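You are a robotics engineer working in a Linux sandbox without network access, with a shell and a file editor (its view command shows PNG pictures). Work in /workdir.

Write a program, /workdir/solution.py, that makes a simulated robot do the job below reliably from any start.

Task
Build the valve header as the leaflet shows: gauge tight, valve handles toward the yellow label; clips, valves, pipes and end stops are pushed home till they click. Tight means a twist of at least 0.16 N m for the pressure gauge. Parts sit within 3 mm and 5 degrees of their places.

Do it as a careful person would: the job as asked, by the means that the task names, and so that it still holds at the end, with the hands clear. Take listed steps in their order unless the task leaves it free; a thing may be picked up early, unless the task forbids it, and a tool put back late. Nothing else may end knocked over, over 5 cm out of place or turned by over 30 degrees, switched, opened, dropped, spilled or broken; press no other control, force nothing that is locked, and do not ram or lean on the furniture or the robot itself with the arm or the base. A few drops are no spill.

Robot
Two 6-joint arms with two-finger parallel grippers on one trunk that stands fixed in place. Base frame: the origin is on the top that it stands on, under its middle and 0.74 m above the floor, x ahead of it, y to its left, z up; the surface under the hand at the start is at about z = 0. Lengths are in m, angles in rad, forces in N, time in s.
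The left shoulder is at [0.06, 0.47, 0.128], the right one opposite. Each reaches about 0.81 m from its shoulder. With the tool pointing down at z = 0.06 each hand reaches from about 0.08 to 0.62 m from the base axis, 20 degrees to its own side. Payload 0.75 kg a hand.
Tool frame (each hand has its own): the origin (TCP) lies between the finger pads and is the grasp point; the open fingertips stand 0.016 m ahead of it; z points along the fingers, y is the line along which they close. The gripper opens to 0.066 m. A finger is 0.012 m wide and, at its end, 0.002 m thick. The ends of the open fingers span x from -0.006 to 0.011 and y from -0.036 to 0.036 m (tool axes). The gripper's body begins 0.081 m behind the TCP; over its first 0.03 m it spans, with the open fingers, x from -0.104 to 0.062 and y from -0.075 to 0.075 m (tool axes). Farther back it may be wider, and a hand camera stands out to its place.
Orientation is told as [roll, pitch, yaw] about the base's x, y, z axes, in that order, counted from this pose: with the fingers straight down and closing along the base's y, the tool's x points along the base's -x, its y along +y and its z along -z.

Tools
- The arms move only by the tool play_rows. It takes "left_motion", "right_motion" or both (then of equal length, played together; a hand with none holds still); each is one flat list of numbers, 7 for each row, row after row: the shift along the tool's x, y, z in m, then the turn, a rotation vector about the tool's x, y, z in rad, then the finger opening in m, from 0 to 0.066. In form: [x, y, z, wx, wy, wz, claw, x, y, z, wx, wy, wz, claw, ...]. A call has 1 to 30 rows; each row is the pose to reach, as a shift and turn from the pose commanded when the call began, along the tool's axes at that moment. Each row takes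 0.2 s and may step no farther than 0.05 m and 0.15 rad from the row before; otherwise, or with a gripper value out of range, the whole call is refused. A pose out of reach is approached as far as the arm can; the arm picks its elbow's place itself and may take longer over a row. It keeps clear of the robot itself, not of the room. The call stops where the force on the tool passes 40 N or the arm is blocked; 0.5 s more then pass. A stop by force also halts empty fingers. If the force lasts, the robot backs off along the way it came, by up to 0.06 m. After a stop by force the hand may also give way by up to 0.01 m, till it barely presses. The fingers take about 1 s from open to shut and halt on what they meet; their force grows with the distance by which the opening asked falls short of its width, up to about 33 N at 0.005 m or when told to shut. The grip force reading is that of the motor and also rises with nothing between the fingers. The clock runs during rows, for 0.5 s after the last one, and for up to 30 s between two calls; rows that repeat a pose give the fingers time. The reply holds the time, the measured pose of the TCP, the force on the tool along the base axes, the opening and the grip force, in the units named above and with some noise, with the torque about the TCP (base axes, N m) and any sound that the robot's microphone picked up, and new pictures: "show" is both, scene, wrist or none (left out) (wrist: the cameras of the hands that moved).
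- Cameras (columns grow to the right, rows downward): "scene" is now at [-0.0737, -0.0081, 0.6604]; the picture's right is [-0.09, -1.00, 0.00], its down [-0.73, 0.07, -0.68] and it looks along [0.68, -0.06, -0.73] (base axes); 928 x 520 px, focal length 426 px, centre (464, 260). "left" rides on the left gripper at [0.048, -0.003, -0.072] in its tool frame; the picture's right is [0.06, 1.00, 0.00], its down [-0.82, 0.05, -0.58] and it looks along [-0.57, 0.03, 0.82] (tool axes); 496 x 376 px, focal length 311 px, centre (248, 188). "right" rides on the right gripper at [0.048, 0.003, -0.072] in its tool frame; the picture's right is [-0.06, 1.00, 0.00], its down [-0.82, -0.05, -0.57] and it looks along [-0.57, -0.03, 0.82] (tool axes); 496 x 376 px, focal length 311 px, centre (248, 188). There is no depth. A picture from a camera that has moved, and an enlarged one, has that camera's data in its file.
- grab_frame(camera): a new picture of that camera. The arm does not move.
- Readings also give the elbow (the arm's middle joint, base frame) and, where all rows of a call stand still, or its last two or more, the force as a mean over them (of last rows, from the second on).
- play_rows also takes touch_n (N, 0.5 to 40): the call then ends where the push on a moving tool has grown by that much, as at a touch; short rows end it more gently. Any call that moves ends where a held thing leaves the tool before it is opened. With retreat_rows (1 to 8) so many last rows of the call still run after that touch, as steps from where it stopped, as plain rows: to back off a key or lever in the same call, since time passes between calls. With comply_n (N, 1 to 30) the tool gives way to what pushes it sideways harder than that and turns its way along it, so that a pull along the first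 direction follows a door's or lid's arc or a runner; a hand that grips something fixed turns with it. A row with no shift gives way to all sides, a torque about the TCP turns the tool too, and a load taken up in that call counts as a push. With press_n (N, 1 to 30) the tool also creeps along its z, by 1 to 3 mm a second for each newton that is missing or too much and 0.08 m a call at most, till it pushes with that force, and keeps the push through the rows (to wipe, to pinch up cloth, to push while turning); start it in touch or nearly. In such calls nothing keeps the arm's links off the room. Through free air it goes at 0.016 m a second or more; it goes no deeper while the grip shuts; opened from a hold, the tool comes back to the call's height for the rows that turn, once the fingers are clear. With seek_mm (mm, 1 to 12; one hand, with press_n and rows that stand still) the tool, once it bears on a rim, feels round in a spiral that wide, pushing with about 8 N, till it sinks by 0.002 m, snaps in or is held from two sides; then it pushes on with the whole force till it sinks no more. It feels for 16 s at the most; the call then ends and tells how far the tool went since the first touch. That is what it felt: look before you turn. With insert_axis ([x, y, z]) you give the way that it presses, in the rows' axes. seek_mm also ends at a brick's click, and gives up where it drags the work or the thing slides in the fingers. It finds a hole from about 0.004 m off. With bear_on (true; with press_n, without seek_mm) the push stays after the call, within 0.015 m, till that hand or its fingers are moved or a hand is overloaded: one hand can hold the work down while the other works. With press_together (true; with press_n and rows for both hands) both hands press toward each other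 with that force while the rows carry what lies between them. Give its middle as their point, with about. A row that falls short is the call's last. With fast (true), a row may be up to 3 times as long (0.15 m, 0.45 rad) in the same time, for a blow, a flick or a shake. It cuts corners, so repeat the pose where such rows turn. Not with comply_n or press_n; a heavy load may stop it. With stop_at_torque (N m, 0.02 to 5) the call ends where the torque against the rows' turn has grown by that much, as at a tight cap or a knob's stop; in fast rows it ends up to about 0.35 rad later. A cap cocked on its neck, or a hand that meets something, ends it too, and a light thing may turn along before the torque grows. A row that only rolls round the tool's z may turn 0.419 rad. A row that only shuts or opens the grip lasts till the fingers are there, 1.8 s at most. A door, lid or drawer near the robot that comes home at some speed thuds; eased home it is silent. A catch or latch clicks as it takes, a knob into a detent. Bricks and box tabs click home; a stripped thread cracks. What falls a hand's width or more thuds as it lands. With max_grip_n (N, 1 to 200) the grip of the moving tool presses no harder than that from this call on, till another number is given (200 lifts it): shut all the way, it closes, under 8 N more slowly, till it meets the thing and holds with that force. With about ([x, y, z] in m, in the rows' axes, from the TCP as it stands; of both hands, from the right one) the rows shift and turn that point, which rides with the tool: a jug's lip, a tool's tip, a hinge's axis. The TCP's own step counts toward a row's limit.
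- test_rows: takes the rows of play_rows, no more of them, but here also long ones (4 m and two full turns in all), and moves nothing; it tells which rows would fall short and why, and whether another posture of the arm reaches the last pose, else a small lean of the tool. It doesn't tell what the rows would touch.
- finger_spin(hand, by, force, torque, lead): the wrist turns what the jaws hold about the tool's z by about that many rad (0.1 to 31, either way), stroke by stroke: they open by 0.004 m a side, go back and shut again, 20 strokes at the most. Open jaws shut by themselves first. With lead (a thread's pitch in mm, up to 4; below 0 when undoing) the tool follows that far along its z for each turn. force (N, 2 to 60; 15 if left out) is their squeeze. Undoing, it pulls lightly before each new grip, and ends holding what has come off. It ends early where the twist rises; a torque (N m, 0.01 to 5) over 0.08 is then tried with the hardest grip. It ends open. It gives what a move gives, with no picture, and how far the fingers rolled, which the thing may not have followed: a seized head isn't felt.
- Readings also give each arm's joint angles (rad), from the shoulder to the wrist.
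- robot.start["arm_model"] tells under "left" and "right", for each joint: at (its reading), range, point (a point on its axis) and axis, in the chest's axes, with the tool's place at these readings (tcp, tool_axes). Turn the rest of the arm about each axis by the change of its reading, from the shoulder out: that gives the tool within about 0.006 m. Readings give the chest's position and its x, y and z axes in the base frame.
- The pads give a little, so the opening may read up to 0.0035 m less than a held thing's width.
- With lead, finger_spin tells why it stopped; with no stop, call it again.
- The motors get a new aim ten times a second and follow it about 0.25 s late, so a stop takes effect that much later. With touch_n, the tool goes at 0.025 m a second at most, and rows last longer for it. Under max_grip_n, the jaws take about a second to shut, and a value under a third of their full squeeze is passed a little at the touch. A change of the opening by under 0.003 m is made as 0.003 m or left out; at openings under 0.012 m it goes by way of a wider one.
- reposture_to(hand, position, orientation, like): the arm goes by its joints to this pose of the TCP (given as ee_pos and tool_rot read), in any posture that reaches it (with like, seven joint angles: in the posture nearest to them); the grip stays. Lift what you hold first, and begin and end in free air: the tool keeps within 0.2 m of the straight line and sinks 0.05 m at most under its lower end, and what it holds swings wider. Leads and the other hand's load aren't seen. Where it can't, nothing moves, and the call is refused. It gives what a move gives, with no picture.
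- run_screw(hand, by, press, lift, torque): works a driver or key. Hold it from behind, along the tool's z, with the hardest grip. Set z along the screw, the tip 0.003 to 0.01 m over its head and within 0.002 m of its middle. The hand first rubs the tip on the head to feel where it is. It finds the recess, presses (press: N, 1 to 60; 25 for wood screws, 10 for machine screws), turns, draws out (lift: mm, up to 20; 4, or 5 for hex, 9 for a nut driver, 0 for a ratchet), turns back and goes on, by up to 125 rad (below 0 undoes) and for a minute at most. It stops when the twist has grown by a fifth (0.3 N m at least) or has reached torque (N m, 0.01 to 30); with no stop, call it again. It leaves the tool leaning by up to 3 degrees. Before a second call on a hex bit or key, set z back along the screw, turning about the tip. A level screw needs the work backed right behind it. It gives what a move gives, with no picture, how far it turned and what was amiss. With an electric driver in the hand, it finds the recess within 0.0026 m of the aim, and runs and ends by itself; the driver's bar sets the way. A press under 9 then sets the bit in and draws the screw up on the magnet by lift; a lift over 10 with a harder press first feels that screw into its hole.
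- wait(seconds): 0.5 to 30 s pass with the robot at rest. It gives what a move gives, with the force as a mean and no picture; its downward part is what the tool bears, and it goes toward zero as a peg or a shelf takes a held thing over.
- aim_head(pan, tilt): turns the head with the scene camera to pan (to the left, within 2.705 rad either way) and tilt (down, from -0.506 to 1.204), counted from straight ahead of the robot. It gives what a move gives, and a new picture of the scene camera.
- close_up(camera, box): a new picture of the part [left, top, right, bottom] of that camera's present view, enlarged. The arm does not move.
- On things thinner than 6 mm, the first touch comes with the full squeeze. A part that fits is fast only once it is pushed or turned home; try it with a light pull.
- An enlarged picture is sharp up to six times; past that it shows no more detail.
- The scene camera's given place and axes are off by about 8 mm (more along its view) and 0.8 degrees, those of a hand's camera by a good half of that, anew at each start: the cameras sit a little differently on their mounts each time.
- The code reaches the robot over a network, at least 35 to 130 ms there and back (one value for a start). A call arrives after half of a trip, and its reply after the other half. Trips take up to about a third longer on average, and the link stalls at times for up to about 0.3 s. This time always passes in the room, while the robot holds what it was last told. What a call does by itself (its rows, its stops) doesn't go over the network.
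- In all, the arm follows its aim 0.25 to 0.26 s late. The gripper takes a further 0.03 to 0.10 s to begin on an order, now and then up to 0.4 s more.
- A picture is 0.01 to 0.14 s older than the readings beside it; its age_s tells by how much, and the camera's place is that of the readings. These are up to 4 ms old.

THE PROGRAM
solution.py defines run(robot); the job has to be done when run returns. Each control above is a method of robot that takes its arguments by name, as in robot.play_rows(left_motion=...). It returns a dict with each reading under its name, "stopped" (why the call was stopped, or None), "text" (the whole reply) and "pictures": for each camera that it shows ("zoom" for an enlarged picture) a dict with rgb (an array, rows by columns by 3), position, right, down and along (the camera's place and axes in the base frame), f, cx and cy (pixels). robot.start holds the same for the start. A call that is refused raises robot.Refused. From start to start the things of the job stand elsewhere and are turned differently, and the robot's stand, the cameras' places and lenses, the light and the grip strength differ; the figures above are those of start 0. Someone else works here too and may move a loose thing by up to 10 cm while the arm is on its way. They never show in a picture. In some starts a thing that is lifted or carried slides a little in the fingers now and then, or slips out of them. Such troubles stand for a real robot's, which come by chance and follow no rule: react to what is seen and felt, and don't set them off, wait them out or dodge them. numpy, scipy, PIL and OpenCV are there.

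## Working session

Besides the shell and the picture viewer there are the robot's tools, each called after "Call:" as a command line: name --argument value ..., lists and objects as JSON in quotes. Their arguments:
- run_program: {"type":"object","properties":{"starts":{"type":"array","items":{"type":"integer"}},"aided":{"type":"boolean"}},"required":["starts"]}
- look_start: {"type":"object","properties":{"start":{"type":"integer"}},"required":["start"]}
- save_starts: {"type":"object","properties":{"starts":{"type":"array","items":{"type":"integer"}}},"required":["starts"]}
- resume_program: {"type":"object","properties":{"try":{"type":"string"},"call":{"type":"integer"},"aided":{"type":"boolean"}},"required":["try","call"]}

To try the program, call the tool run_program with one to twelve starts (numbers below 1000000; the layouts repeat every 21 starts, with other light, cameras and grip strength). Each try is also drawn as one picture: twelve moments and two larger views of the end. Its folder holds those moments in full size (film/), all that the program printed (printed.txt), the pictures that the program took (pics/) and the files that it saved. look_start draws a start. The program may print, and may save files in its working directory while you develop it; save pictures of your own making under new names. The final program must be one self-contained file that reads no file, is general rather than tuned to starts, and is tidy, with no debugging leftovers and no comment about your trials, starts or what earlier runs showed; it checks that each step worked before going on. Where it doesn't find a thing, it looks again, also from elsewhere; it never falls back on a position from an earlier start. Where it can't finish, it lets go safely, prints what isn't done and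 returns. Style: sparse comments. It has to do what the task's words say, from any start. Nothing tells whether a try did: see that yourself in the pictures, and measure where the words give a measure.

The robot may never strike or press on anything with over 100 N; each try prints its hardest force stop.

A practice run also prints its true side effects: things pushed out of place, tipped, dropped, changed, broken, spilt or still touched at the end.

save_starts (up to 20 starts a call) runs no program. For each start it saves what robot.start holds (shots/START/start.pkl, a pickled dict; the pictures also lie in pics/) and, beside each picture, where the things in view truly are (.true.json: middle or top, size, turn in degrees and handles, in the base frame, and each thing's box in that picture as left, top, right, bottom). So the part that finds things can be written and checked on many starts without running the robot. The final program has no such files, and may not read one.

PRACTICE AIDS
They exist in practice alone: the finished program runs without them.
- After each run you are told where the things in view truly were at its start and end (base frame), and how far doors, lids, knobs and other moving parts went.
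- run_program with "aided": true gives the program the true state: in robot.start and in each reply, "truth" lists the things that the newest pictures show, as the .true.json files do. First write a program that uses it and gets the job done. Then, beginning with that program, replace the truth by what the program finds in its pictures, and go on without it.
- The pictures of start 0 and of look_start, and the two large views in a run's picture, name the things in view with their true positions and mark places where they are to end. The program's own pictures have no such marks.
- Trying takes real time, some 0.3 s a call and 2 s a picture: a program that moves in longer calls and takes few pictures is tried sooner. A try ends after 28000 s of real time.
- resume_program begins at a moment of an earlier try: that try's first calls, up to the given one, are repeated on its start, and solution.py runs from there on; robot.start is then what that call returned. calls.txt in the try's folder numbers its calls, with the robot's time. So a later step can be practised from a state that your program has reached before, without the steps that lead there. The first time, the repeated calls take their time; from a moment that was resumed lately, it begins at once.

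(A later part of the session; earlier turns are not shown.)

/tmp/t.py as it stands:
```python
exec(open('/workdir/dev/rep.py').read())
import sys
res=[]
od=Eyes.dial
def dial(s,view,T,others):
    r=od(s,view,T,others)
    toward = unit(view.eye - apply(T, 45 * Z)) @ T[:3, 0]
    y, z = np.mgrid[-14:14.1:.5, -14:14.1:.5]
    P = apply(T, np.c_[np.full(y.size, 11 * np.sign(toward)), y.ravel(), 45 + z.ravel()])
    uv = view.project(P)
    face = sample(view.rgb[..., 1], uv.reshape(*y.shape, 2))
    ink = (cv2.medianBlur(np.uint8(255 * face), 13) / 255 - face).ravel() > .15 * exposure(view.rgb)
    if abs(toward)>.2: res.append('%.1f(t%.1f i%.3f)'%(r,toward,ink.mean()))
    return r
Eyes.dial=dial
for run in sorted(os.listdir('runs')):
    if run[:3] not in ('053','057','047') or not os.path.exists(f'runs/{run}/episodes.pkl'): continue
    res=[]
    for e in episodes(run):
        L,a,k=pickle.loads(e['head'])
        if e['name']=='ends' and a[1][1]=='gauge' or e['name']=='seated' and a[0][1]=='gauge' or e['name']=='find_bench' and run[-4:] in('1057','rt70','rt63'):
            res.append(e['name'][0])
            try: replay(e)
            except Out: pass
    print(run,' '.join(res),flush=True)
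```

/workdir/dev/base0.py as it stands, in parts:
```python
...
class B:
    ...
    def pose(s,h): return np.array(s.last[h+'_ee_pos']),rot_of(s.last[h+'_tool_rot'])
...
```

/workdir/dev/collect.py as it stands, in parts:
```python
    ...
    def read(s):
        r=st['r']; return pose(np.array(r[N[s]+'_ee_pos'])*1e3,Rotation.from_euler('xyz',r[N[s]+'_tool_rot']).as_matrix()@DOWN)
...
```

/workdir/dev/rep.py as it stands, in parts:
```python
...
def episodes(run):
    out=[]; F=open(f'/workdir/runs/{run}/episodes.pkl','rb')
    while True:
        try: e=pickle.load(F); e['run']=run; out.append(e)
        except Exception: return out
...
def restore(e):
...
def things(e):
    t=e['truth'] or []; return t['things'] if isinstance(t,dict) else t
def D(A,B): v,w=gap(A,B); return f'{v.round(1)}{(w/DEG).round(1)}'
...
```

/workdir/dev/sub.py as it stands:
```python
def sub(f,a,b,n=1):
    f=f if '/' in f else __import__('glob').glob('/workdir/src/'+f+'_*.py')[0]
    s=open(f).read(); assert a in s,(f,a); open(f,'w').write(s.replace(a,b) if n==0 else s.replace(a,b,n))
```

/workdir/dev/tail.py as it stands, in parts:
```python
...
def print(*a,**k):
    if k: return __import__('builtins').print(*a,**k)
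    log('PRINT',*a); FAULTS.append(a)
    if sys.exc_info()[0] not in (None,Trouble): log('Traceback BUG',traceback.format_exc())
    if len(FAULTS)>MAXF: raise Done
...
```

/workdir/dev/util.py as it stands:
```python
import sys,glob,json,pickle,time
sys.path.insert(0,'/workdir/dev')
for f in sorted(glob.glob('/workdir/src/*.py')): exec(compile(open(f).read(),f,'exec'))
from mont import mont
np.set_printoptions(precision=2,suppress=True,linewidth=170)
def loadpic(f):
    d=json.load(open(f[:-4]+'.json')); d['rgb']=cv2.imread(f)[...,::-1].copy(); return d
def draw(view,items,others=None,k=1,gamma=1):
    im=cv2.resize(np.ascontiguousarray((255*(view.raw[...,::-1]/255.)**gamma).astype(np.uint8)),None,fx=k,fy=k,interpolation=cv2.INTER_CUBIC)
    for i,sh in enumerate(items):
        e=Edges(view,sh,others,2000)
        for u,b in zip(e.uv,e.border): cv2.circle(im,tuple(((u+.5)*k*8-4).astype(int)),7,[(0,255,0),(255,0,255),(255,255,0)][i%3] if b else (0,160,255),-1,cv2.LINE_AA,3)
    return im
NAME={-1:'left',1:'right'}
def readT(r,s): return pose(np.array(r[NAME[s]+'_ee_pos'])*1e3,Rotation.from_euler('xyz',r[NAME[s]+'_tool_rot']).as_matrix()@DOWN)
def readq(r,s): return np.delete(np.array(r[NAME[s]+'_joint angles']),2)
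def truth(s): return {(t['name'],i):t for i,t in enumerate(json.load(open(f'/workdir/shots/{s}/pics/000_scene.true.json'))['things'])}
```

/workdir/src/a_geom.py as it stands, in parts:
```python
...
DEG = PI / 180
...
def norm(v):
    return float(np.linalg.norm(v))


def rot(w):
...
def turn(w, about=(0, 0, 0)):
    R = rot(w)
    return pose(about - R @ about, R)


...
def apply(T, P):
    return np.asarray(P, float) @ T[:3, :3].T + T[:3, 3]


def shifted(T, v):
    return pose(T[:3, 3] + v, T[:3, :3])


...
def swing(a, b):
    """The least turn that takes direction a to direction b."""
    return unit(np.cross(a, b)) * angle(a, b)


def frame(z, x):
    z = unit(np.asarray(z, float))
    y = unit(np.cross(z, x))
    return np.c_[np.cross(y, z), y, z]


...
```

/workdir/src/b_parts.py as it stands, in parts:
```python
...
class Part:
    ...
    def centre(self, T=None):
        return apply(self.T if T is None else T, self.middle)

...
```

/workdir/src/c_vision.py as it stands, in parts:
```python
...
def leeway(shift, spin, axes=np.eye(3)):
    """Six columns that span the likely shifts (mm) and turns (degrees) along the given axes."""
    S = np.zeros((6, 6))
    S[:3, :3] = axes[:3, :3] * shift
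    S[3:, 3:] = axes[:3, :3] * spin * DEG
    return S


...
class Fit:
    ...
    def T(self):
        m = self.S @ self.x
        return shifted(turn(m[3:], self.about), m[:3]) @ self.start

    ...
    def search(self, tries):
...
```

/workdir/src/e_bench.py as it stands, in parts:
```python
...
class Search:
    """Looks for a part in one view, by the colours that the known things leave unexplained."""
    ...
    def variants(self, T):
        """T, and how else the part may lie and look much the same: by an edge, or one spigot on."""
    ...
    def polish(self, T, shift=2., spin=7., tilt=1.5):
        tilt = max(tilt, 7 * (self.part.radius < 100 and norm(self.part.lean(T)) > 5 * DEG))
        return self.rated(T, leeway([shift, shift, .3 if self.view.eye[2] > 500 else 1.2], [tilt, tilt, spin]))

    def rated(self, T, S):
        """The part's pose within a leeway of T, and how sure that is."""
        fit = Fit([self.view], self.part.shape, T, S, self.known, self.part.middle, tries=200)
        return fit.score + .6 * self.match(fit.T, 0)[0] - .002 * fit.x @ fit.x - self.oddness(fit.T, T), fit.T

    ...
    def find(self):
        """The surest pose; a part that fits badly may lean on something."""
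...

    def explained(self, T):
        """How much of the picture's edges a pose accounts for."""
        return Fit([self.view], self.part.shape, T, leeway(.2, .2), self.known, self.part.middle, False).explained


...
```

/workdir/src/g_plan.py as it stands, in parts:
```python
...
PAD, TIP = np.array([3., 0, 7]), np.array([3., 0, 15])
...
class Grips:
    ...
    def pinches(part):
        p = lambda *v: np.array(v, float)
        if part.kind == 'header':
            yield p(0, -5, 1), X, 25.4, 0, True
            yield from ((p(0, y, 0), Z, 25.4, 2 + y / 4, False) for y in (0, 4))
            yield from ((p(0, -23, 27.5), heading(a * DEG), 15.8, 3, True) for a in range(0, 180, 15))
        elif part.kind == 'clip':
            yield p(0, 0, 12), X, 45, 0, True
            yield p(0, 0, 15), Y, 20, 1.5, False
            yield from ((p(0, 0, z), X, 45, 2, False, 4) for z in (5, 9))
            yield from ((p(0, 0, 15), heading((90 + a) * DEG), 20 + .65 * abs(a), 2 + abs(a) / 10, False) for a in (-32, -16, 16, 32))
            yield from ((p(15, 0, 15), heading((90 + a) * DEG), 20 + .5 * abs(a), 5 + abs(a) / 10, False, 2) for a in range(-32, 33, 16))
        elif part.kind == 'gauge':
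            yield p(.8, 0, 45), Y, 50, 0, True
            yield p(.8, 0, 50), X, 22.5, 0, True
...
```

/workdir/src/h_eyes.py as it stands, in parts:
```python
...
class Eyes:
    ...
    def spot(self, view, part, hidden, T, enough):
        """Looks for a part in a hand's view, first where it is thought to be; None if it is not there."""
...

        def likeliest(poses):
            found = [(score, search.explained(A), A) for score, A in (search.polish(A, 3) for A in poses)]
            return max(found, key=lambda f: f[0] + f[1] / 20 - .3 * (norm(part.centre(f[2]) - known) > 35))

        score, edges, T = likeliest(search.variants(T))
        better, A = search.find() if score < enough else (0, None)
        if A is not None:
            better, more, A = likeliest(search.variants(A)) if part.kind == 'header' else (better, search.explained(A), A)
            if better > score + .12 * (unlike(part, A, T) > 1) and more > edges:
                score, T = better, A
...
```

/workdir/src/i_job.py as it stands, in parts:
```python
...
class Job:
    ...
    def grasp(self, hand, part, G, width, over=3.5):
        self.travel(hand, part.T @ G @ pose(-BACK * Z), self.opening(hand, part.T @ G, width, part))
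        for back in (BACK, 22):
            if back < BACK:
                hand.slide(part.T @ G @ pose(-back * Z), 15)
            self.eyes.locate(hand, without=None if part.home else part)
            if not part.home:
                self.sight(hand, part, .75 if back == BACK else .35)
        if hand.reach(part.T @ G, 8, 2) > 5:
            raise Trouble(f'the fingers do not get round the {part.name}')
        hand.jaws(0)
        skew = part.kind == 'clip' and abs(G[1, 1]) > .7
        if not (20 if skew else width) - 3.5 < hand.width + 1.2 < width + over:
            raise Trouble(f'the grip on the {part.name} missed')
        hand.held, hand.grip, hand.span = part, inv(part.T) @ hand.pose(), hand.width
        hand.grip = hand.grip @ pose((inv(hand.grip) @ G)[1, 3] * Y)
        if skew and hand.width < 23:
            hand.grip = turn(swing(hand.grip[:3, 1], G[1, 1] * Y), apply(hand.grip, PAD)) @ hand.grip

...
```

```bash
cd /workdir; cat > dev/t2.py <<'E'
exec(open('/workdir/dev/rep.py').read())
for run in sys.argv[1:]:
  for e in episodes(run):
    if e['name']=='spot':
        job,a,k=restore(e); view,part,hidden,T,enough=a
        if part.kind!='header': continue
        s=Search(view,job.bench,part,hidden,part.centre(T))
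        f=[(sc,s.explained(B),B) for sc,B in (s.polish(A,3) for A in s.variants(T))]
        b=max(f,key=lambda f:f[0]+f[1]/20)
        ray=part.centre(T)-job.eyes.wide.eye
        g=[]
        for z in (-14,0,14):
          for y in (0,-55,55):
            sc,B=s.rated(shifted(T@pose(y*Y),z*ray/ray[2]),leeway([3,3,7],2.5,frame(ray,Y))); g.append((sc,s.explained(B),B))
        c=max(g,key=lambda f:f[0]+f[1]/20)
        tr=[ (np.round(np.array(t['centre'])*1e3),t['yaw'],t['tilt']) for t in things(e) if t['name'].endswith('header') ]
        print(run[-3:],e['n'],'%.2f/%.0f'%b[:2],D(T,b[2]),' loose %.2f/%.0f'%c[:2],D(T,c[2]),apply(c[2],[0,-9,8.5]).round(),tr)
E
python3 dev/t2.py 071_start314 071_start318 071_start316 071_start319
```

```text
314 34 0.78/24 [ 2.1  0.2 -0.4][-0.1 -0.5  0.3]  loose 0.75/25 [ 2.1  0.2 -0.1][ 0.8 -2.   0.3] [547. 104.  39.] [(array([566.,  94.,  39.]), -85.0, 0)]
314 37 0.75/25 [ 0.2  0.6 -0.4][0.  0.5 0.1]  loose 0.74/25 [ 0.3  0.5 -0.6][-0.2  0.3  0.1] [547. 105.  38.] [(array([566.,  94.,  39.]), -85.0, 0)]
314 51 0.70/22 [ 0.9  0.4 -1.1][-0.8  0.4 -0.2]  loose 0.71/22 [ 1.3  0.6 -1.7][-0.5  0.4  0.1] [512. 112.  37.] [(array([532., 101.,  39.]), -85.0, 0)]
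314 54 0.70/23 [ 0.7 -0.2 -0.2][0.4 0.2 0.4]  loose 0.69/23 [ 0.8 -0.1 -0.3][0.5 0.1 0.4] [513. 112.  37.] [(array([532., 101.,  39.]), -85.0, 0)]
314 71 0.68/17 [-1.6 -2.2 -1.7][-0.4 -0.9  0. ]  loose 0.71/18 [-1.7 -2.2 -3. ][-0.4 -0.8  0. ] [524. 476.  24.] [(array([546., 465.,  25.]), 165.0, 0)]
314 74 0.64/18 [0.1 0.5 0.3][0.  0.2 0.2]  loose 0.64/19 [0.1 0.5 0.3][0.1 0.2 0.2] [524. 476.  24.] [(array([546., 465.,  25.]), 165.0, 0)]
314 96 0.31/5 [-40.2  42.6   0.2][-2.7 -1.4 -3.4]  loose 0.44/14 [-10.   -5.2  10.2][0.6 1.8 2.1] [509. 284.  44.] [(array([529., 274.,  45.]), 137.0, 90)]
314 109 0.12/-3 [ 0.9 -2.   0.8][-2.4 -2.2 -2.7]  loose 0.22/1 [-13.6  -8.1  16.2][ 1.1 -0.5  4. ] [523. 303.  46.] [(array([529., 274.,  45.]), 137.0, 90)]
314 123 0.30/4 [-40.8  42.8   0.6][-2.9 -1.8 -4. ]  loose 0.46/14 [-51.5  31.2  11.6][0.6 1.2 1.4] [468. 321.  45.] [(array([529., 274.,  45.]), 137.0, 90)]
314 137 0.31/4 [-41.7  42.7   0.2][-2.9 -1.9 -3. ]  loose 0.44/15 [-10.8  -5.6  11.4][0.8 1.2 1.6] [509. 284.  45.] [(array([529., 274.,  45.]), 137.0, 90)]
314 151 0.31/4 [-40.6  42.6   0.5][-2.9 -1.6 -3.8]  loose 0.46/15 [-10.7  -5.7  11.2][0.8 1.2 1.8] [509. 284.  45.] [(array([529., 274.,  45.]), 137.0, 90)]
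314 183 0.25/2 [-42.4  43.5  -0.1][-2.2 -1.3 -1.4]  loose 0.44/20 [-11.6  -5.5  12.4][0.9 0.5 1.4] [509. 284.  45.] [(array([529., 274.,  45.]), 137.0, 90)]
314 197 0.22/2 [-42.2  43.5  -0.2][-2.1 -1.2 -1.3]  loose 0.44/19 [-11.3  -5.6  12.1][1.1 0.4 1.4] [509. 284.  45.] [(array([529., 274.,  45.]), 137.0, 90)]
314 211 0.22/2 [-42.2  43.4  -0.3][-2.3 -1.4 -1.5]  loose 0.45/19 [-11.5  -5.5  12. ][1.1 0.5 1.6] [508. 284.  45.] [(array([529., 274.,  45.]), 137.0, 90)]
314 226 0.25/2 [ 37.7 -31.9   3.9][1.2 1.9 3. ]  loose 0.43/19 [-10.5  -5.2  11.2][1.  1.  1.7] [508. 284.  45.] [(array([529., 274.,  45.]), 137.0, 90)]
314 240 0.26/2 [-42.5  43.6  -0.4][-2.1 -1.1 -1.2]  loose 0.42/19 [-11.4  -5.5  12.1][1.1 0.4 1.4] [509. 284.  45.] [(array([529., 274.,  45.]), 137.0, 90)]
318 36 -0.01/-1 [ -8.1 -54.9   0.4][-0.2 -0.2 20.4]  loose -0.10/-1 [-29.9 -52.8  20.7][0.3 0.4 0.3] [577. -75.  60.] [(array([538., -80.,  39.]), -97.0, 0)]
318 44 0.68/21 [ 0.9 -0.8 -0.5][-0.5 -0.3 -0.2]  loose 0.69/22 [ 1.5 -0.5 -1.6][-0.2 -0.6 -0.1] [545. -71.  38.] [(array([538., -80.,  39.]), -97.0, 0)]
318 47 0.64/15 [-0.  -0.1 -0.4][0.1 0.2 0.1]  loose 0.59/15 [ 1.8  1.7 -4.2][1.1 0.7 0.6] [546. -70.  35.] [(array([538., -80.,  39.]), -97.0, 0)]
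318 65 0.53/17 [-3.1 -3.6 -1.3][-0.3  0.4 -0. ]  loose 0.54/18 [-3.1 -3.7 -3. ][-0.6  0.5 -0. ] [ 543. -463.   22.] [(array([ 536., -466.,   25.]), -165.0, 0)]
318 68 0.59/20 [ 0.7  0.2 -0.7][-0.1 -0.2  0. ]  loose 0.59/21 [ 0.7  0.2 -0.8][-0.2 -0.2  0. ] [ 544. -463.   23.] [(array([ 536., -466.,   25.]), -165.0, 0)]
318 82 0.43/13 [ 0.9 -1.4 -1. ][ 1.  -0.4  0.4]  loose 0.44/14 [ 0.7 -1.2 -2. ][ 0.9 -0.1  0.4] [ 541. -225.   27.] [(array([ 533., -233.,   29.]), 23.0, 90)]
318 85 0.53/13 [ 0.2  0.2 -0.1][-0.2  0.2  0.1]  loose 0.51/13 [ 0.2  0.3 -0.3][-0.4  0.3  0.1] [ 541. -225.   28.] [(array([ 533., -233.,   29.]), 23.0, 90)]
318 99 0.01/-4 [-34.4 -42.1   0.3][ 0.2 -0.3 -3.9]  loose 0.09/-2 [-40.7 -40.6  10.8][ 1.6 -0.8 -6.8] [ 490. -188.   54.] [(array([ 497., -142.,   76.]), 39.0, 17)]
318 116 0.30/3 [44.  34.1  0.1][-0.4  0.2 -3.9]  loose 0.33/5 [-5.  -0.2  4.7][-0.2  3.5 -2.4] [ 481. -147.   67.] [(array([ 497., -142.,   76.]), 39.0, 17)]
318 119 0.41/7 [45.6 35.2 -0.9][ 0.1  1.1 -4.2]  loose 0.33/10 [-1.9  3.9  5.6][ 1.3  6.6 -1.6] [ 483. -144.   68.] [(array([ 497., -142.,   76.]), 39.0, 17)]
318 138 0.30/2 [-5.   2.6  0.2][-0.3  0.1 -6.9]  loose 0.32/4 [-5.7  2.9  2.9][-1.8  4.5 -4.9] [ 483. -142.   67.] [(array([ 498., -137.,   76.]), 39.0, 17)]
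318 141 0.35/3 [-1.4  1.1 -0. ][-0.2  0.4 -0.4]  loose 0.35/7 [42.  34.2  2.9][ 0.3  3.4 -2.1] [ 528. -110.   67.] [(array([ 498., -137.,   76.]), 39.0, 17)]
318 151 0.21/10 [38.7 52.4 -5.4][ -0.7   1.2 -12.9]  loose 0.28/15 [-6.3  7.3 13.3][-4.7  7.5 -2.1] [ 479. -135.   76.] [(array([ 497., -136.,   76.]), 39.0, 17)]
318 196 0.05/-3 [-1.6 -2.3 -0.6][-1.9  1.9 -5.1]  loose 0.07/-2 [-33.9 -42.1   3.7][ 2.6 -1.9 -4.9] [ 497. -184.   47.] [(array([ 497., -136.,   76.]), 39.0, 17)]
318 212 0.27/-0 [5.  2.3 0.6][-0.2  0.5  0.8]  loose 0.36/5 [-41.5 -32.2  14.1][ 3.1  1.3 -1. ] [ 445. -178.   77.] [(array([ 497., -136.,   76.]), 39.0, 17)]
318 215 0.21/-1 [-42.8 -32.1   1.7][-0.6  0.1 -1.5]  loose 0.34/1 [-47.1 -34.6  13.1][ 4.2  0.4 -2.2] [ 445. -178.   77.] [(array([ 497., -136.,   76.]), 39.0, 17)]
318 223 0.53/13 [-1.2  1.1  0.4][-0.7  0.9 -0.7]  loose 0.53/13 [-1.2  1.   0.9][-0.6  1.5 -0.7] [ 547. -180.   35.] [(array([ 539., -188.,   37.]), 52.0, 90)]
318 226 0.50/15 [ 0.3 -0.2  0.7][-0.1 -0.1 -0.1]  loose 0.50/15 [ 0.2 -0.2  0.8][-0.1  0.3 -0.1] [ 547. -180.   35.] [(array([ 539., -188.,   37.]), 52.0, 90)]
318 243 0.71/16 [-0.7 -1.   0.1][-0.2  0.   1.4]  loose 0.71/16 [-0.6 -1.  -0.2][-0.1 -0.2  1.4] [ 536. -462.   24.] [(array([ 527., -471.,   25.]), 16.0, 0)]
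318 246 0.64/21 [-52.7 -15.5  -0.3][-0.2  0.1  0. ]  loose 0.61/21 [-52.6 -15.5  -0.5][-0.2 -0.   0.1] [ 483. -478.   24.] [(array([ 527., -471.,   25.]), 16.0, 0)]
316 34 0.71/25 [ 0.9 -1.1 -0.3][-0.1 -0.7 -0.7]  loose 0.71/25 [ 1.  -1.  -0.5][-0.  -0.7 -0.7] [601. -42.  37.] [(array([598., -46.,  37.]), -62.0, 1)]
316 37 0.69/22 [-0.6 -0.5 -0. ][-0.4  0.9 -0.1]  loose 0.69/22 [-0.6 -0.5  0. ][-0.5  1.  -0.1] [601. -43.  37.] [(array([598., -46.,  37.]), -62.0, 1)]
316 51 0.69/22 [ 1.6 -0.6 -0.9][ 0.1 -0.6 -0.4]  loose 0.69/23 [ 1.6 -0.6 -1.1][ 0.1 -0.5 -0.4] [597. -83.  36.] [(array([592., -87.,  37.]), -61.0, 1)]
316 54 0.63/13 [-0.2 -0.  -0.1][-0.   0.  -0.1]  loose 0.61/15 [-0.  -0.5 -0.9][-1.   0.2 -0.6] [597. -83.  35.] [(array([592., -87.,  37.]), -61.0, 1)]
316 67 0.42/19 [-0.6 -1.4 -0.5][-0.5  0.3 -0.6]  loose 0.43/19 [-0.6 -1.2 -1.2][ 0.   0.7 -0.5] [ 590. -124.   36.] [(array([ 587., -128.,   37.]), -59.0, 1)]
316 70 0.43/22 [-27.9  47.6   0. ][ 0.3  0.1 -0.1]  loose 0.43/22 [-28.   47.6  -0.1][ 0.4  0.2 -0.1] [562. -76.  37.] [(array([ 587., -128.,   37.]), -59.0, 1)]
316 82 0.73/13 [ 0.6 -0.7  0.6][-0.1 -0.3 -0.4]  loose 0.73/13 [ 0.3 -0.6  0.8][-0.1 -0.5 -0.3] [ 589. -205.   38.] [(array([ 585., -209.,   37.]), -58.0, 1)]
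316 85 0.69/16 [-0.5  0.2  0.2][ 0.5 -0.6  0. ]  loose 0.69/15 [-0.5  0.3  0.2][ 0.6 -0.7  0. ] [ 589. -205.   38.] [(array([ 585., -209.,   37.]), -58.0, 1)]
316 104 0.47/8 [55.1  6.6 -0.9][-1.   1.5  0.6]  loose 0.35/19 [-3.5 -0.7 12.8][-0.5  9.   0.5] [ 507. -144.   76.] [(array([ 504., -148.,   77.]), 7.0, 14)]
316 107 0.48/9 [-57.6  -4.    1.6][-0.3 -0.9 -1.1]  loose 0.54/18 [51.3  4.3  2.2][-2.3  8.5  1. ] [ 562. -138.   66.] [(array([ 504., -148.,   77.]), 7.0, 14)]
316 120 0.66/11 [0.8 0.5 0.2][-0.5  0.3 -0.3]  loose 0.66/12 [-0.2  0.3  1.5][-0.4 -0.4 -0.3] [ 507. -136.   50.] [(array([ 501., -140.,   52.]), -2.0, 5)]
316 123 0.63/11 [-0.9  0.2  0.2][ 0.7  1.1 -0. ]  loose 0.68/14 [-2.8  0.2  2.5][ 0.2 -0.3 -0.2] [ 505. -135.   51.] [(array([ 501., -140.,   52.]), -2.0, 5)]
316 136 0.70/16 [-0.8  0.6  0.2][-0.  -0.1  0.1]  loose 0.71/16 [-0.9  0.6  0.5][ 0.2 -0.4  0.1] [428. -66.  44.] [(array([425., -70.,  45.]), 54.0, 90)]
316 139 0.47/15 [-0.8  0.2  0.6][ 0.4 -0.1 -0.4]  loose 0.50/17 [-0.3  0.1  0.3][0.4 0.3 0.1] [428. -66.  44.] [(array([425., -70.,  45.]), 54.0, 90)]
316 155 0.75/18 [ 0.9 -0.8 -0.2][0.6 0.  1.9]  loose 0.78/24 [ 56.4 -13.8  -2.2][-0.6 -3.6  1.9] [ 381. -456.   22.] [(array([ 321., -447.,   25.]), 167.0, 0)]
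316 158 0.72/21 [0.1 0.  0. ][ 0.2 -0.2  0. ]  loose 0.71/21 [ 55.7 -13.2  -2.2][-1.6 -2.   0.1] [ 382. -456.   21.] [(array([ 321., -447.,   25.]), 167.0, 0)]
316 173 0.43/18 [-1.7  0.6  1.2][-1.2 -1.1 -0.2]  loose 0.47/20 [-2.3  1.3  3. ][-0.8 -0.7 -0.3] [ 425. -294.   51.] [(array([ 421., -298.,   52.]), 143.0, 8)]
316 176 0.50/22 [ 43.4 -32.1   7.4][ 0.5 -0.1  0.1]  loose 0.50/22 [ 43.3 -32.1   7.7][ 0.4 -0.1  0. ] [ 469. -327.   57.] [(array([ 421., -298.,   52.]), 143.0, 8)]
316 208 0.56/18 [-3.3  0.1 -0.4][-0.3 -0.1 -0.4]  loose 0.56/20 [-3.2  0.6 -1. ][-0.1  0.1 -0.3] [ 378. -175.   42.] [(array([ 377., -179.,   45.]), 106.0, 90)]
316 211 0.62/21 [-0.  -0.   0.1][ 0.2  0.1 -0.1]  loose 0.63/23 [ 0.3  0.3 -0.5][0.3 0.7 0.1] [ 378. -175.   43.] [(array([ 377., -179.,   45.]), 106.0, 90)]
316 228 0.76/24 [-4.   3.2 -0.5][-0.   0.3 -1.1]  loose 0.75/24 [-3.3  3.5 -1.2][ 0.6 -1.1 -1.1] [ 532. -458.   23.] [(array([ 528., -464.,   25.]), 14.0, 0)]
316 231 0.70/19 [ 0.9 -1.2 -0.7][-0.1  0.   0. ]  loose 0.70/20 [ 0.8 -1.1 -0.9][-0.1  0.1  0.1] [ 532. -459.   23.] [(array([ 528., -464.,   25.]), 14.0, 0)]
319 37 0.69/16 [-0.5  0.1  0.7][-0.3 -0.2 -0.3]  loose 0.66/18 [-0.9  0.4  0.6][-0.2  0.9  0.1] [578.  42.  39.] [(array([575.,  41.,  39.]), 90.0, 0)]
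319 40 0.69/22 [ 0.8  0.4 -0.2][ 0.  -0.7  0.2]  loose 0.69/21 [ 0.8  0.4 -0.1][ 0.  -0.9  0.2] [578.  42.  39.] [(array([575.,  41.,  39.]), 90.0, 0)]
319 52 0.46/9 [-0.5 -0.5  0.4][ 0.4  0.  -0.2]  loose 0.46/9 [-0.4 -0.4  0.4][ 0.5 -0.5 -0.1] [ 554. -152.   39.] [(array([ 549., -152.,   39.]), 90.0, 0)]
319 55 0.45/13 [-0.1 -0.2  0.3][ 0.1 -0.1 -0.1]  loose 0.44/13 [-0.2 -0.  -0. ][ 0.4 -0.1 -0.1] [ 553. -152.   39.] [(array([ 549., -152.,   39.]), 90.0, 0)]
319 66 0.47/10 [ 0.5  0.2 -0. ][ 0.4 -0.2  0.2]  loose 0.46/10 [ 0.7 -0.1 -0.6][-0.3 -0.4  0.2] [ 554. -152.   39.] [(array([ 549., -152.,   39.]), 91.0, 0)]
319 69 0.44/13 [ 0.2 -0.2 -0.1][-0.1  0.1 -0.1]  loose 0.43/14 [  1.2 -55.5  -0.8][-1.   0.1 -0.1] [ 555. -207.   39.] [(array([ 549., -152.,   39.]), 91.0, 0)]
319 82 0.58/11 [ 0.7  0.1 -0.5][-0.1 -0.7 -0.1]  loose 0.58/11 [ 0.8 -0.4 -0.7][-0.2 -0.8 -0.1] [448.  18.  92.] [(array([444.,  19.,  93.]), 90.0, 1)]
319 85 0.62/16 [-0.1 -0.5 -0.6][-0.2 -0.2  0.1]  loose 0.62/16 [-0.1 -0.7 -0.6][-0.3 -0.2  0.1] [447.  17.  92.] [(array([444.,  19.,  93.]), 90.0, 1)]
319 99 0.68/14 [ 1.2 -0.  -0.1][-0.6 -0.6 -0.2]  loose 0.70/14 [-0.9 -0.   0.5][-0.4  1.1 -0.2] [422.  34.  81.] [(array([419.,  35.,  81.]), 90.0, 44)]
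319 102 0.70/16 [-1.4  0.   0.6][0.2 0.9 0.2]  loose 0.69/16 [-1.6  0.   1. ][0.3 0.8 0.3] [422.  34.  82.] [(array([419.,  35.,  81.]), 90.0, 44)]
319 118 0.65/25 [-1.1 -0.5  1.2][-0.3  0.4 -0.1]  loose 0.66/26 [-0.9 -0.4  1.9][-0.4  0.1 -0. ] [420.  46.  55.] [(array([415.,  47.,  56.]), -44.0, 2)]
319 121 0.69/26 [0.1 0.4 0.1][ 0.2 -0.1 -0.1]  loose 0.69/27 [0.2 0.4 0.2][ 0.3 -0.1 -0.1] [420.  46.  55.] [(array([415.,  47.,  56.]), -44.0, 2)]
319 138 0.80/24 [-0.7 -0.2 -0.3][-0.2 -0.1  0.5]  loose 0.80/25 [-0.8 -0.2 -0.3][-0.1  0.1  0.5] [580.  94.  40.] [(array([577.,  94.,  39.]), 74.0, 0)]
319 141 0.80/26 [ 0.5 -0.3 -0.1][-0.3 -0.5 -0.4]  loose 0.79/26 [ 0.6 -0.3 -0.1][-0.4 -0.8 -0.4] [581.  93.  40.] [(array([577.,  94.,  39.]), 74.0, 0)]
319 161 0.53/16 [ -0.6 -58.   -0.5][0.5 0.3 2.3]  loose 0.75/22 [-8.4  0.1  9.2][4.  0.1 3.7] [514.  80.  49.] [(array([510.,  79.,  49.]), 95.0, 4)]
319 164 0.49/14 [  4.1 -55.9  -1.4][-0.1  0.3  0. ]  loose 0.69/22 [-4.1  1.5  9.4][2.5 0.7 1.2] [514.  79.  49.] [(array([510.,  79.,  49.]), 95.0, 4)]
319 179 0.44/10 [-3.4 -1.4  0.7][ 0.  -0.   1.5]  loose 0.63/18 [-2.7  1.7  8.1][ 2.8 -0.5  1.4] [515.  78.  49.] [(array([509.,  78.,  49.]), 95.0, 4)]
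319 182 0.43/11 [  6.5 -53.4   0.8][ 2.4 -0.3  0.6]  loose 0.63/20 [1.  2.8 8.1][ 3.6 -0.6  0.1] [515.  78.  49.] [(array([509.,  78.,  49.]), 95.0, 4)]
319 198 0.44/11 [-5.6 -3.   0.6][ 0.7 -0.   3. ]  loose 0.60/21 [-4.7 -0.9  6.6][ 2.4 -1.6  2.5] [511.  95.  49.] [(array([506.,  95.,  50.]), 95.0, 5)]
319 201 0.45/14 [0.3 2.  2.5][ 1.7  0.  -0.8]  loose 0.64/22 [0.2 2.  6.2][ 2.4  0.  -0.5] [511.  95.  49.] [(array([506.,  95.,  50.]), 95.0, 5)]
```

```bash
cd /workdir; cat > /tmp/e.py <<'E'
exec(open('dev/sub.py').read())
sub('g',"""            yield from ((p(0, y, 0), Z, 25.4, 2 + y / 4, False) for y in (0, 4))
""","""            yield from ((p(0, y, 0), Z, 25.4, 2 + y / 4, False) for y in (0, 4))
            yield from ((p(0, 4, 0), rot(a * DEG * Y) @ Z, 31, 7, False) for a in (-14, 14))
""")
sub('i',"""        skew = part.kind == 'clip' and abs(G[1, 1]) > .7
        if not (20 if skew else width) - 3.5 < hand.width + 1.2 < width + over:""","""        # flat faces that are taken askew turn square to the pads
        flat, thick = {'clip': (Y, 20), 'header': (Z, 25.4)}.get(part.kind, (0 * X, 0))
        skew = abs(G[:3, 1] @ flat) > .7
        if not (thick if skew else width) - 3.5 < hand.width + 1.2 < width + over:""")
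sub('i',"""        if skew and hand.width < 23:
            hand.grip = turn(swing(hand.grip[:3, 1], G[1, 1] * Y), apply(hand.grip, PAD)) @ hand.grip""","""        if skew and hand.width < thick + 3:
            hand.grip = turn(swing(hand.grip[:3, 1], G[:3, 1] @ flat * flat), apply(hand.grip, PAD)) @ hand.grip""")
sub('e',"""    def explained(self, T):""","""    def propped(self, T, eye):
        \"\"\"Poses along the line of sight by which T was found, for a part that lies on a peg or a holder.\"\"\"
        ray = self.part.centre(T) - eye
        return [self.rated(shifted(T, z * ray / ray[2]), leeway([3, 3, 7], 2.5, frame(ray, Y))) for z in (-14, 0, 14)]

    def explained(self, T):""")
sub('h',"""        def likeliest(poses):
            found = [(score, search.explained(A), A) for score, A in (search.polish(A, 3) for A in poses)]
            return max(found, key=lambda f: f[0] + f[1] / 20 - .3 * (norm(part.centre(f[2]) - known) > 35))

        score, edges, T = likeliest(search.variants(T))
        better, A = search.find() if score < enough else (0, None)
        if A is not None:
            better, more, A = likeliest(search.variants(A)) if part.kind == 'header' else (better, search.explained(A), A)
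""","""        def likeliest(T, propped=()):
            fits = [(*search.polish(A, 3), 0) for A in search.variants(T)] + [(*fit, .25) for fit in propped]
            found = [(score, search.explained(A), A, toll + .3 * (norm(part.centre(A) - known) > 35)) for score, A, toll in fits]
            return max(found, key=lambda f: f[0] + f[1] / 20 - f[3])[:3]

        score, edges, T = likeliest(T, search.propped(T, self.wide.eye) if part.kind == 'header' else ())
        better, A = search.find() if score < enough else (0, None)
        if A is not None:
            better, more, A = likeliest(A) if part.kind == 'header' else (better, search.explained(A), A)
""")
E
python3 /tmp/e.py
cat > dev/t2.py <<'E'
exec(open('/workdir/dev/rep.py').read())
for run in sys.argv[1:]:
  old={int(l.split(']')[0][1:]):l.split('spot header')[1].strip() for l in open(f'/workdir/runs/{run}/log.txt') if 'spot header' in l}
  for e in episodes(run):
    if e['name']=='spot' and e['n'] in old:
        job,a,k=restore(e); view,part,hidden,T,enough=a
        t=time.time(); r=job.eyes.spot(*a)
        tr=[ (np.round(np.array(t['centre'])*1e3),t['yaw'],t['tilt']) for t in things(e) if t['name'].endswith('header') ]
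        print(run[-3:],e['n'],old[e['n']],' new',r is not None and D(T,r),r is not None and apply(r,[0,-9,8.5]).round(),tr and tr[0][0],'%.1fs'%(time.time()-t))
E
(python3 dev/t.py 071_start320 &  python3 dev/t2.py 071_start314 071_start318 071_start319 > /tmp/o.txt; wait; cat /tmp/o.txt)
```

```text
071_start320 213 [507.77  85.37  34.62] [ 0.97 -0.07 -0.24] [ 0.07  1.   -0.01] [558.0, 558.0]
  plan red valve right w 24.0 firm True cost 4.5 pad [ 0.  0. 55.] z [ 0.1   0.25 -0.96] y [ 0.81 -0.59 -0.07] False 15s
   put True [ 537. -334.   13.] spigots [-0.59 -0.81 -0.01] long [ 0.26 -0.2   0.95] z [ 0.1   0.25 -0.96] 0s
  plan red pipe left w 16 firm True cost 0.0 pad [ 0. -0. 30.] z [ 0. -0. -1.] y [-0.86 -0.51  0.  ] False 17s
   put True [520. 480.   0.] spigots [0. 0. 1.] long [-0.01  1.    0.  ] z [ 0. -0. -1.] 4s
  plan first clip right w 45.0 firm True cost 0.0 pad [ 0.  0. 12.] z [-0.01  0.   -1.  ] y [ 0.94  0.35 -0.01] False 18s
   put True [ 440. -240.   14.] spigots [ 0.01 -0.    1.  ] long [-0.35  0.94  0.  ] z [-0.01  0.   -1.  ] 2s
  plan gauge left w 50.0 firm True cost 3.7 pad [ 0.8  0.  45. ] z [ 0.23 -0.3  -0.92] y [-0.81 -0.59 -0.01] False 17s
   put True [478. 477.  13.] spigots [-1.    0.07 -0.  ] long [-0.07 -1.   -0.01] z [ 0.23 -0.3  -0.92] 0s
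  plan white pipe left w 16 firm True cost 0.0 pad [ 0.  0. 55.] z [-0.1 -0.  -1. ] y [-0.01  1.    0.  ] False 16s
   put True [600. 480.   0.] spigots [0. 0. 1.] long [-0.01  1.    0.  ] z [ 0.09 -0.05 -1.  ] 4s
    the header cannot be taken as it lies
314 34 [ 1.9  0.1 -0.4][-0.3 -0.1  0.2]  new [ 1.8  0.1 -0.4][-0.3  0.   0.1] [547. 104.  38.] [566.  94.  39.] 0.4s
314 37 [ 0.2  0.6 -0.4][0.  0.5 0.1]  new [ 0.2  0.6 -0.4][0.  0.5 0.1] [547. 105.  38.] [566.  94.  39.] 0.4s
314 51 [ 0.9  0.4 -1.1][-0.8  0.4 -0.1]  new [ 0.9  0.4 -1.1][-1.   0.3 -0.3] [512. 112.  38.] [532. 101.  39.] 1.6s
314 54 [ 0.7 -0.2 -0.2][0.4 0.2 0.4]  new [ 0.7 -0.2 -0.2][0.4 0.2 0.4] [513. 112.  37.] [532. 101.  39.] 0.4s
314 71 [-1.7 -2.2 -3.1][-0.5 -0.7  0. ]  new [-1.7 -2.2 -3.1][-0.5 -0.7  0. ] [524. 476.  24.] [546. 465.  25.] 1.5s
314 74 [0.1 0.5 0.3][0.1 0.2 0.2]  new [0.1 0.5 0.3][0.1 0.2 0.2] [524. 476.  24.] [546. 465.  25.] 0.4s
314 96 [ 6.3  9.7 -4. ][ 121.5 -128.6    4.3]  new [-10.   -6.1  10.8][0.6 1.2 1.5] [509. 283.  45.] [529. 274.  45.] 1.6s
314 109 False  new False False [529. 274.  45.] 0.4s
314 123 [-43.3  49.7  -1.6][ -0.3   3.5 178.6]  new [-11.1  -6.3  11.6][0.5 1.2 1.3] [509. 283.  45.] [529. 274.  45.] 1.9s
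314 137 [-11.9  23.2   0.6][ 111.3 -118.7    2.9]  new [-10.8  -5.6  11.4][0.8 1.2 1.7] [509. 284.  45.] [529. 274.  45.] 1.7s
314 151 [-0.9 32.  -5.6][  -3.1   -4.3 -176.5]  new [ 0.4 32.9 -6.2][  -1.8   -2.5 -176.1] [518. 347.  27.] [529. 274.  45.] 1.6s
314 183 [ 8.5 -1.4  0.5][ -18.8  -20.4 -173.4]  new [ 7.2 -0.3  0.5][ -18.9  -20.4 -173.3] [525. 314.  31.] [529. 274.  45.] 1.6s
314 197 [-41.6  50.6  -3.8][  -0.2   -2.3 -178.9]  new [-11.3  -5.5  12. ][1.1 0.5 1.5] [509. 284.  45.] [529. 274.  45.] 1.7s
314 211 [-79.6 140.  -17.2][ -1.3   2.5 179.1]  new [-11.5  -5.4  12. ][1.  0.6 1.5] [508. 284.  45.] [529. 274.  45.] 1.7s
314 226 [ 8.7 -0.1 -0.8][ -18.   -20.2 -173. ]  new [12.7 -3.4 -0.9][ -18.   -20.2 -173. ] [529. 310.  31.] [529. 274.  45.] 1.5s
314 240 [14.5 -6.5 -0.1][ -19.2  -20.9 -173.3]  new [13.4 -5.6 -0.1][ -19.1  -20.9 -173.3] [531. 308.  31.] [529. 274.  45.] 1.6s
318 36 False  new False False [538. -80.  39.] 0.4s
318 44 [ 0.9 -0.8 -0.5][-0.5 -0.3 -0.2]  new [ 0.9 -0.8 -0.5][-0.5 -0.4 -0.2] [544. -71.  39.] [538. -80.  39.] 1.7s
318 47 [-0.1  0.1  0. ][-1.   0.3 -0.2]  new [-0.1 -0.5 -0.1][-0.7  0.3 -0. ] [544. -72.  38.] [538. -80.  39.] 0.5s
318 65 [-3.1 -3.6 -1.3][-0.3  0.3 -0. ]  new [-3.1 -3.7 -1.3][-0.3  0.3 -0. ] [ 543. -463.   23.] [ 536. -466.   25.] 1.3s
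318 68 [ 0.7  0.2 -0.7][-0.1 -0.1  0. ]  new [ 0.7  0.2 -0.7][-0.1 -0.2  0. ] [ 544. -463.   23.] [ 536. -466.   25.] 0.4s
318 82 [ 0.7 -1.4 -1.2][ 1.9 -0.3  0.3]  new [ 0.7 -1.4 -1.1][ 1.8 -0.4  0.3] [ 541. -225.   28.] [ 533. -233.   29.] 1.8s
318 85 [ 0.2  0.2 -0.1][-0.2  0.3  0.1]  new [ 0.2  0.2 -0.1][-0.3  0.3  0.1] [ 541. -225.   28.] [ 533. -233.   29.] 0.4s
318 99 False  new False False [ 497. -142.   76.] 0.5s
318 116 [-1.5 -1.  -0.1][-0.1  0.4 -0.9]  new [-2.6  2.8 -0.2][-0.8  1.1 -2.7] [ 483. -144.   63.] [ 497. -142.   76.] 2.5s
318 119 [-0.9  5.5  0. ][-0.2  1.2 -3.2]  new [-0.8  5.4  0. ][-0.2  1.2 -3.1] [ 484. -142.   63.] [ 497. -142.   76.] 0.5s
318 138 [-2.5  0.7 -0.3][-0.6  0.8 -4.2]  new [-6.2  1.8  5.2][-1.6  5.3 -4.9] [ 482. -143.   70.] [ 498. -137.   76.] 2.4s
318 141 [-1.5  1.3 -0.1][-0.3  0.3 -0.6]  new [-1.5  1.4 -0.1][-0.2  0.5 -0.5] [ 484. -143.   65.] [ 498. -137.   76.] 0.5s
318 151 [-10.   42.  -10.4][-82.2 -41.6 -14.9]  new [-7.7  6.  13.7][-4.1  6.4 -3.8] [ 477. -137.   77.] [ 497. -136.   76.] 2.1s
318 196 False  new False False [ 497. -136.   76.] 0.6s
318 212 [5.7 2.6 0.8][-0.6  0.9  0.9]  new [5.1 2.9 0.6][-0.5  0.7  0.5] [ 491. -142.   63.] [ 497. -136.   76.] 2.3s
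318 215 False  new [0.1 2.1 0.1][-0.4  0.3 -0.8] [ 492. -140.   63.] [ 497. -136.   76.] 2.0s
318 223 [-1.2  1.1  0.4][-0.7  0.9 -0.7]  new [-1.2  1.1  0.4][-0.7  0.9 -0.7] [ 547. -179.   34.] [ 539. -188.   37.] 1.9s
318 226 [ 0.3 -0.2  0.6][-0.1 -0.1 -0.1]  new [ 0.2 -0.2  0.6][-0.1 -0.1 -0.1] [ 547. -180.   35.] [ 539. -188.   37.] 0.5s
318 243 [-0.7 -1.   0.1][-0.2  0.   1.4]  new [-0.7 -1.  -0. ][-0.2  0.1  1.4] [ 536. -462.   24.] [ 527. -471.   25.] 1.4s
318 246 [0.1 0.1 0.3][-0.2  0.2  0. ]  new [0.1 0.1 0.2][-0.1  0.1  0. ] [ 536. -462.   25.] [ 527. -471.   25.] 0.4s
319 37 [-0.6  0.1  0.7][-0.3 -0.1 -0.4]  new [-0.5  0.1  0.7][-0.3 -0.2 -0.3] [578.  42.  40.] [575.  41.  39.] 1.7s
319 40 [ 0.8  0.4 -0.2][ 0.  -0.7  0.2]  new [ 0.8  0.4 -0.2][ 0.  -0.7  0.2] [578.  42.  39.] [575.  41.  39.] 0.5s
319 52 [-0.5 -0.5  0.4][ 0.4 -0.  -0.2]  new [-0.5 -0.5  0.4][ 0.4  0.  -0.2] [ 554. -152.   39.] [ 549. -152.   39.] 0.7s
319 55 [-0.1 -0.2  0.3][ 0.1 -0.2 -0.1]  new [-0.1 -0.2  0.2][ 0.1 -0.2 -0.1] [ 553. -152.   39.] [ 549. -152.   39.] 0.4s
319 66 [0.5 0.2 0. ][ 0.4 -0.1  0.1]  new [ 0.5  0.2 -0.1][ 0.4 -0.1  0.1] [ 554. -152.   39.] [ 549. -152.   39.] 0.7s
319 69 [ 0.2 -0.2 -0.1][-0.1  0.1 -0.1]  new [ 0.2 -0.2 -0.1][-0.1  0.1 -0.1] [ 554. -152.   39.] [ 549. -152.   39.] 0.5s
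319 82 [ 0.7  0.  -0.5][-0.1 -0.7 -0.1]  new [ 0.7  0.1 -0.5][-0.1 -0.7 -0.1] [448.  18.  93.] [444.  19.  93.] 2.0s
319 85 [-0.1 -0.5 -0.6][-0.2 -0.1  0.1]  new [-0.1 -0.5 -0.6][-0.2 -0.1  0.1] [447.  18.  92.] [444.  19.  93.] 0.8s
319 99 [ 1.2 -0.  -0.2][-0.5 -0.6 -0.2]  new [ 1.2 -0.  -0.1][-0.6 -0.6 -0.2] [424.  34.  81.] [419.  35.  81.] 2.2s
319 102 [-0.9  0.2  0.4][0.4 0.5 0.5]  new [-0.6  0.1  0.4][0.3 0.2 0.4] [423.  34.  81.] [419.  35.  81.] 0.7s
319 118 [-1.1 -0.5  1.2][-0.3  0.4 -0.1]  new [-1.1 -0.5  1.3][-0.3  0.4 -0.1] [420.  46.  55.] [415.  47.  56.] 2.0s
319 121 [0.1 0.4 0.1][ 0.2 -0.1 -0.1]  new [0.1 0.4 0.1][ 0.2 -0.1 -0.1] [420.  46.  55.] [415.  47.  56.] 0.5s
319 138 [-0.7 -0.2 -0.3][-0.2 -0.1  0.5]  new [-0.7 -0.2 -0.3][-0.2 -0.1  0.5] [580.  94.  40.] [577.  94.  39.] 0.5s
319 141 [ 0.4 -0.3 -0.1][-0.3 -0.5 -0.3]  new [ 0.5 -0.3 -0.1][-0.3 -0.5 -0.4] [581.  93.  40.] [577.  94.  39.] 0.5s
319 161 [-4.4 -1.8 -0.1][ 1.2 -0.   2.5]  new [-8.3  0.1  9.1][4.  0.  3.7] [514.  80.  49.] [510.  79.  49.] 2.3s
319 164 [-0.3 -1.6  0.7][-1.2  0.1 -0.4]  new [-4.1  1.5  9.3][2.5 0.6 1.2] [514.  79.  49.] [510.  79.  49.] 0.5s
319 179 [-3.4 -1.1  0.2][-0.3 -0.   1.4]  new [-2.6  1.7  8.1][ 2.8 -0.5  1.4] [515.  78.  49.] [509.  78.  49.] 1.8s
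319 182 [ 0.6 -0.8  0.2][-0.2 -0.2  0.7]  new [0.9 2.8 8.1][ 3.6 -0.5  0.1] [515.  78.  49.] [509.  78.  49.] 0.4s
319 198 [-5.1 -2.5  0.4][ 0.7 -1.2  3.1]  new [-4.7 -0.9  6.6][ 2.4 -1.6  2.5] [511.  95.  49.] [506.  95.  50.] 2.3s
319 201 [-0.2  3.2  1.3][ 0.7  0.2 -0.8]  new [0.2 2.  6.2][ 2.4  0.  -0.5] [511.  95.  49.] [506.  95.  50.] 0.4s
```

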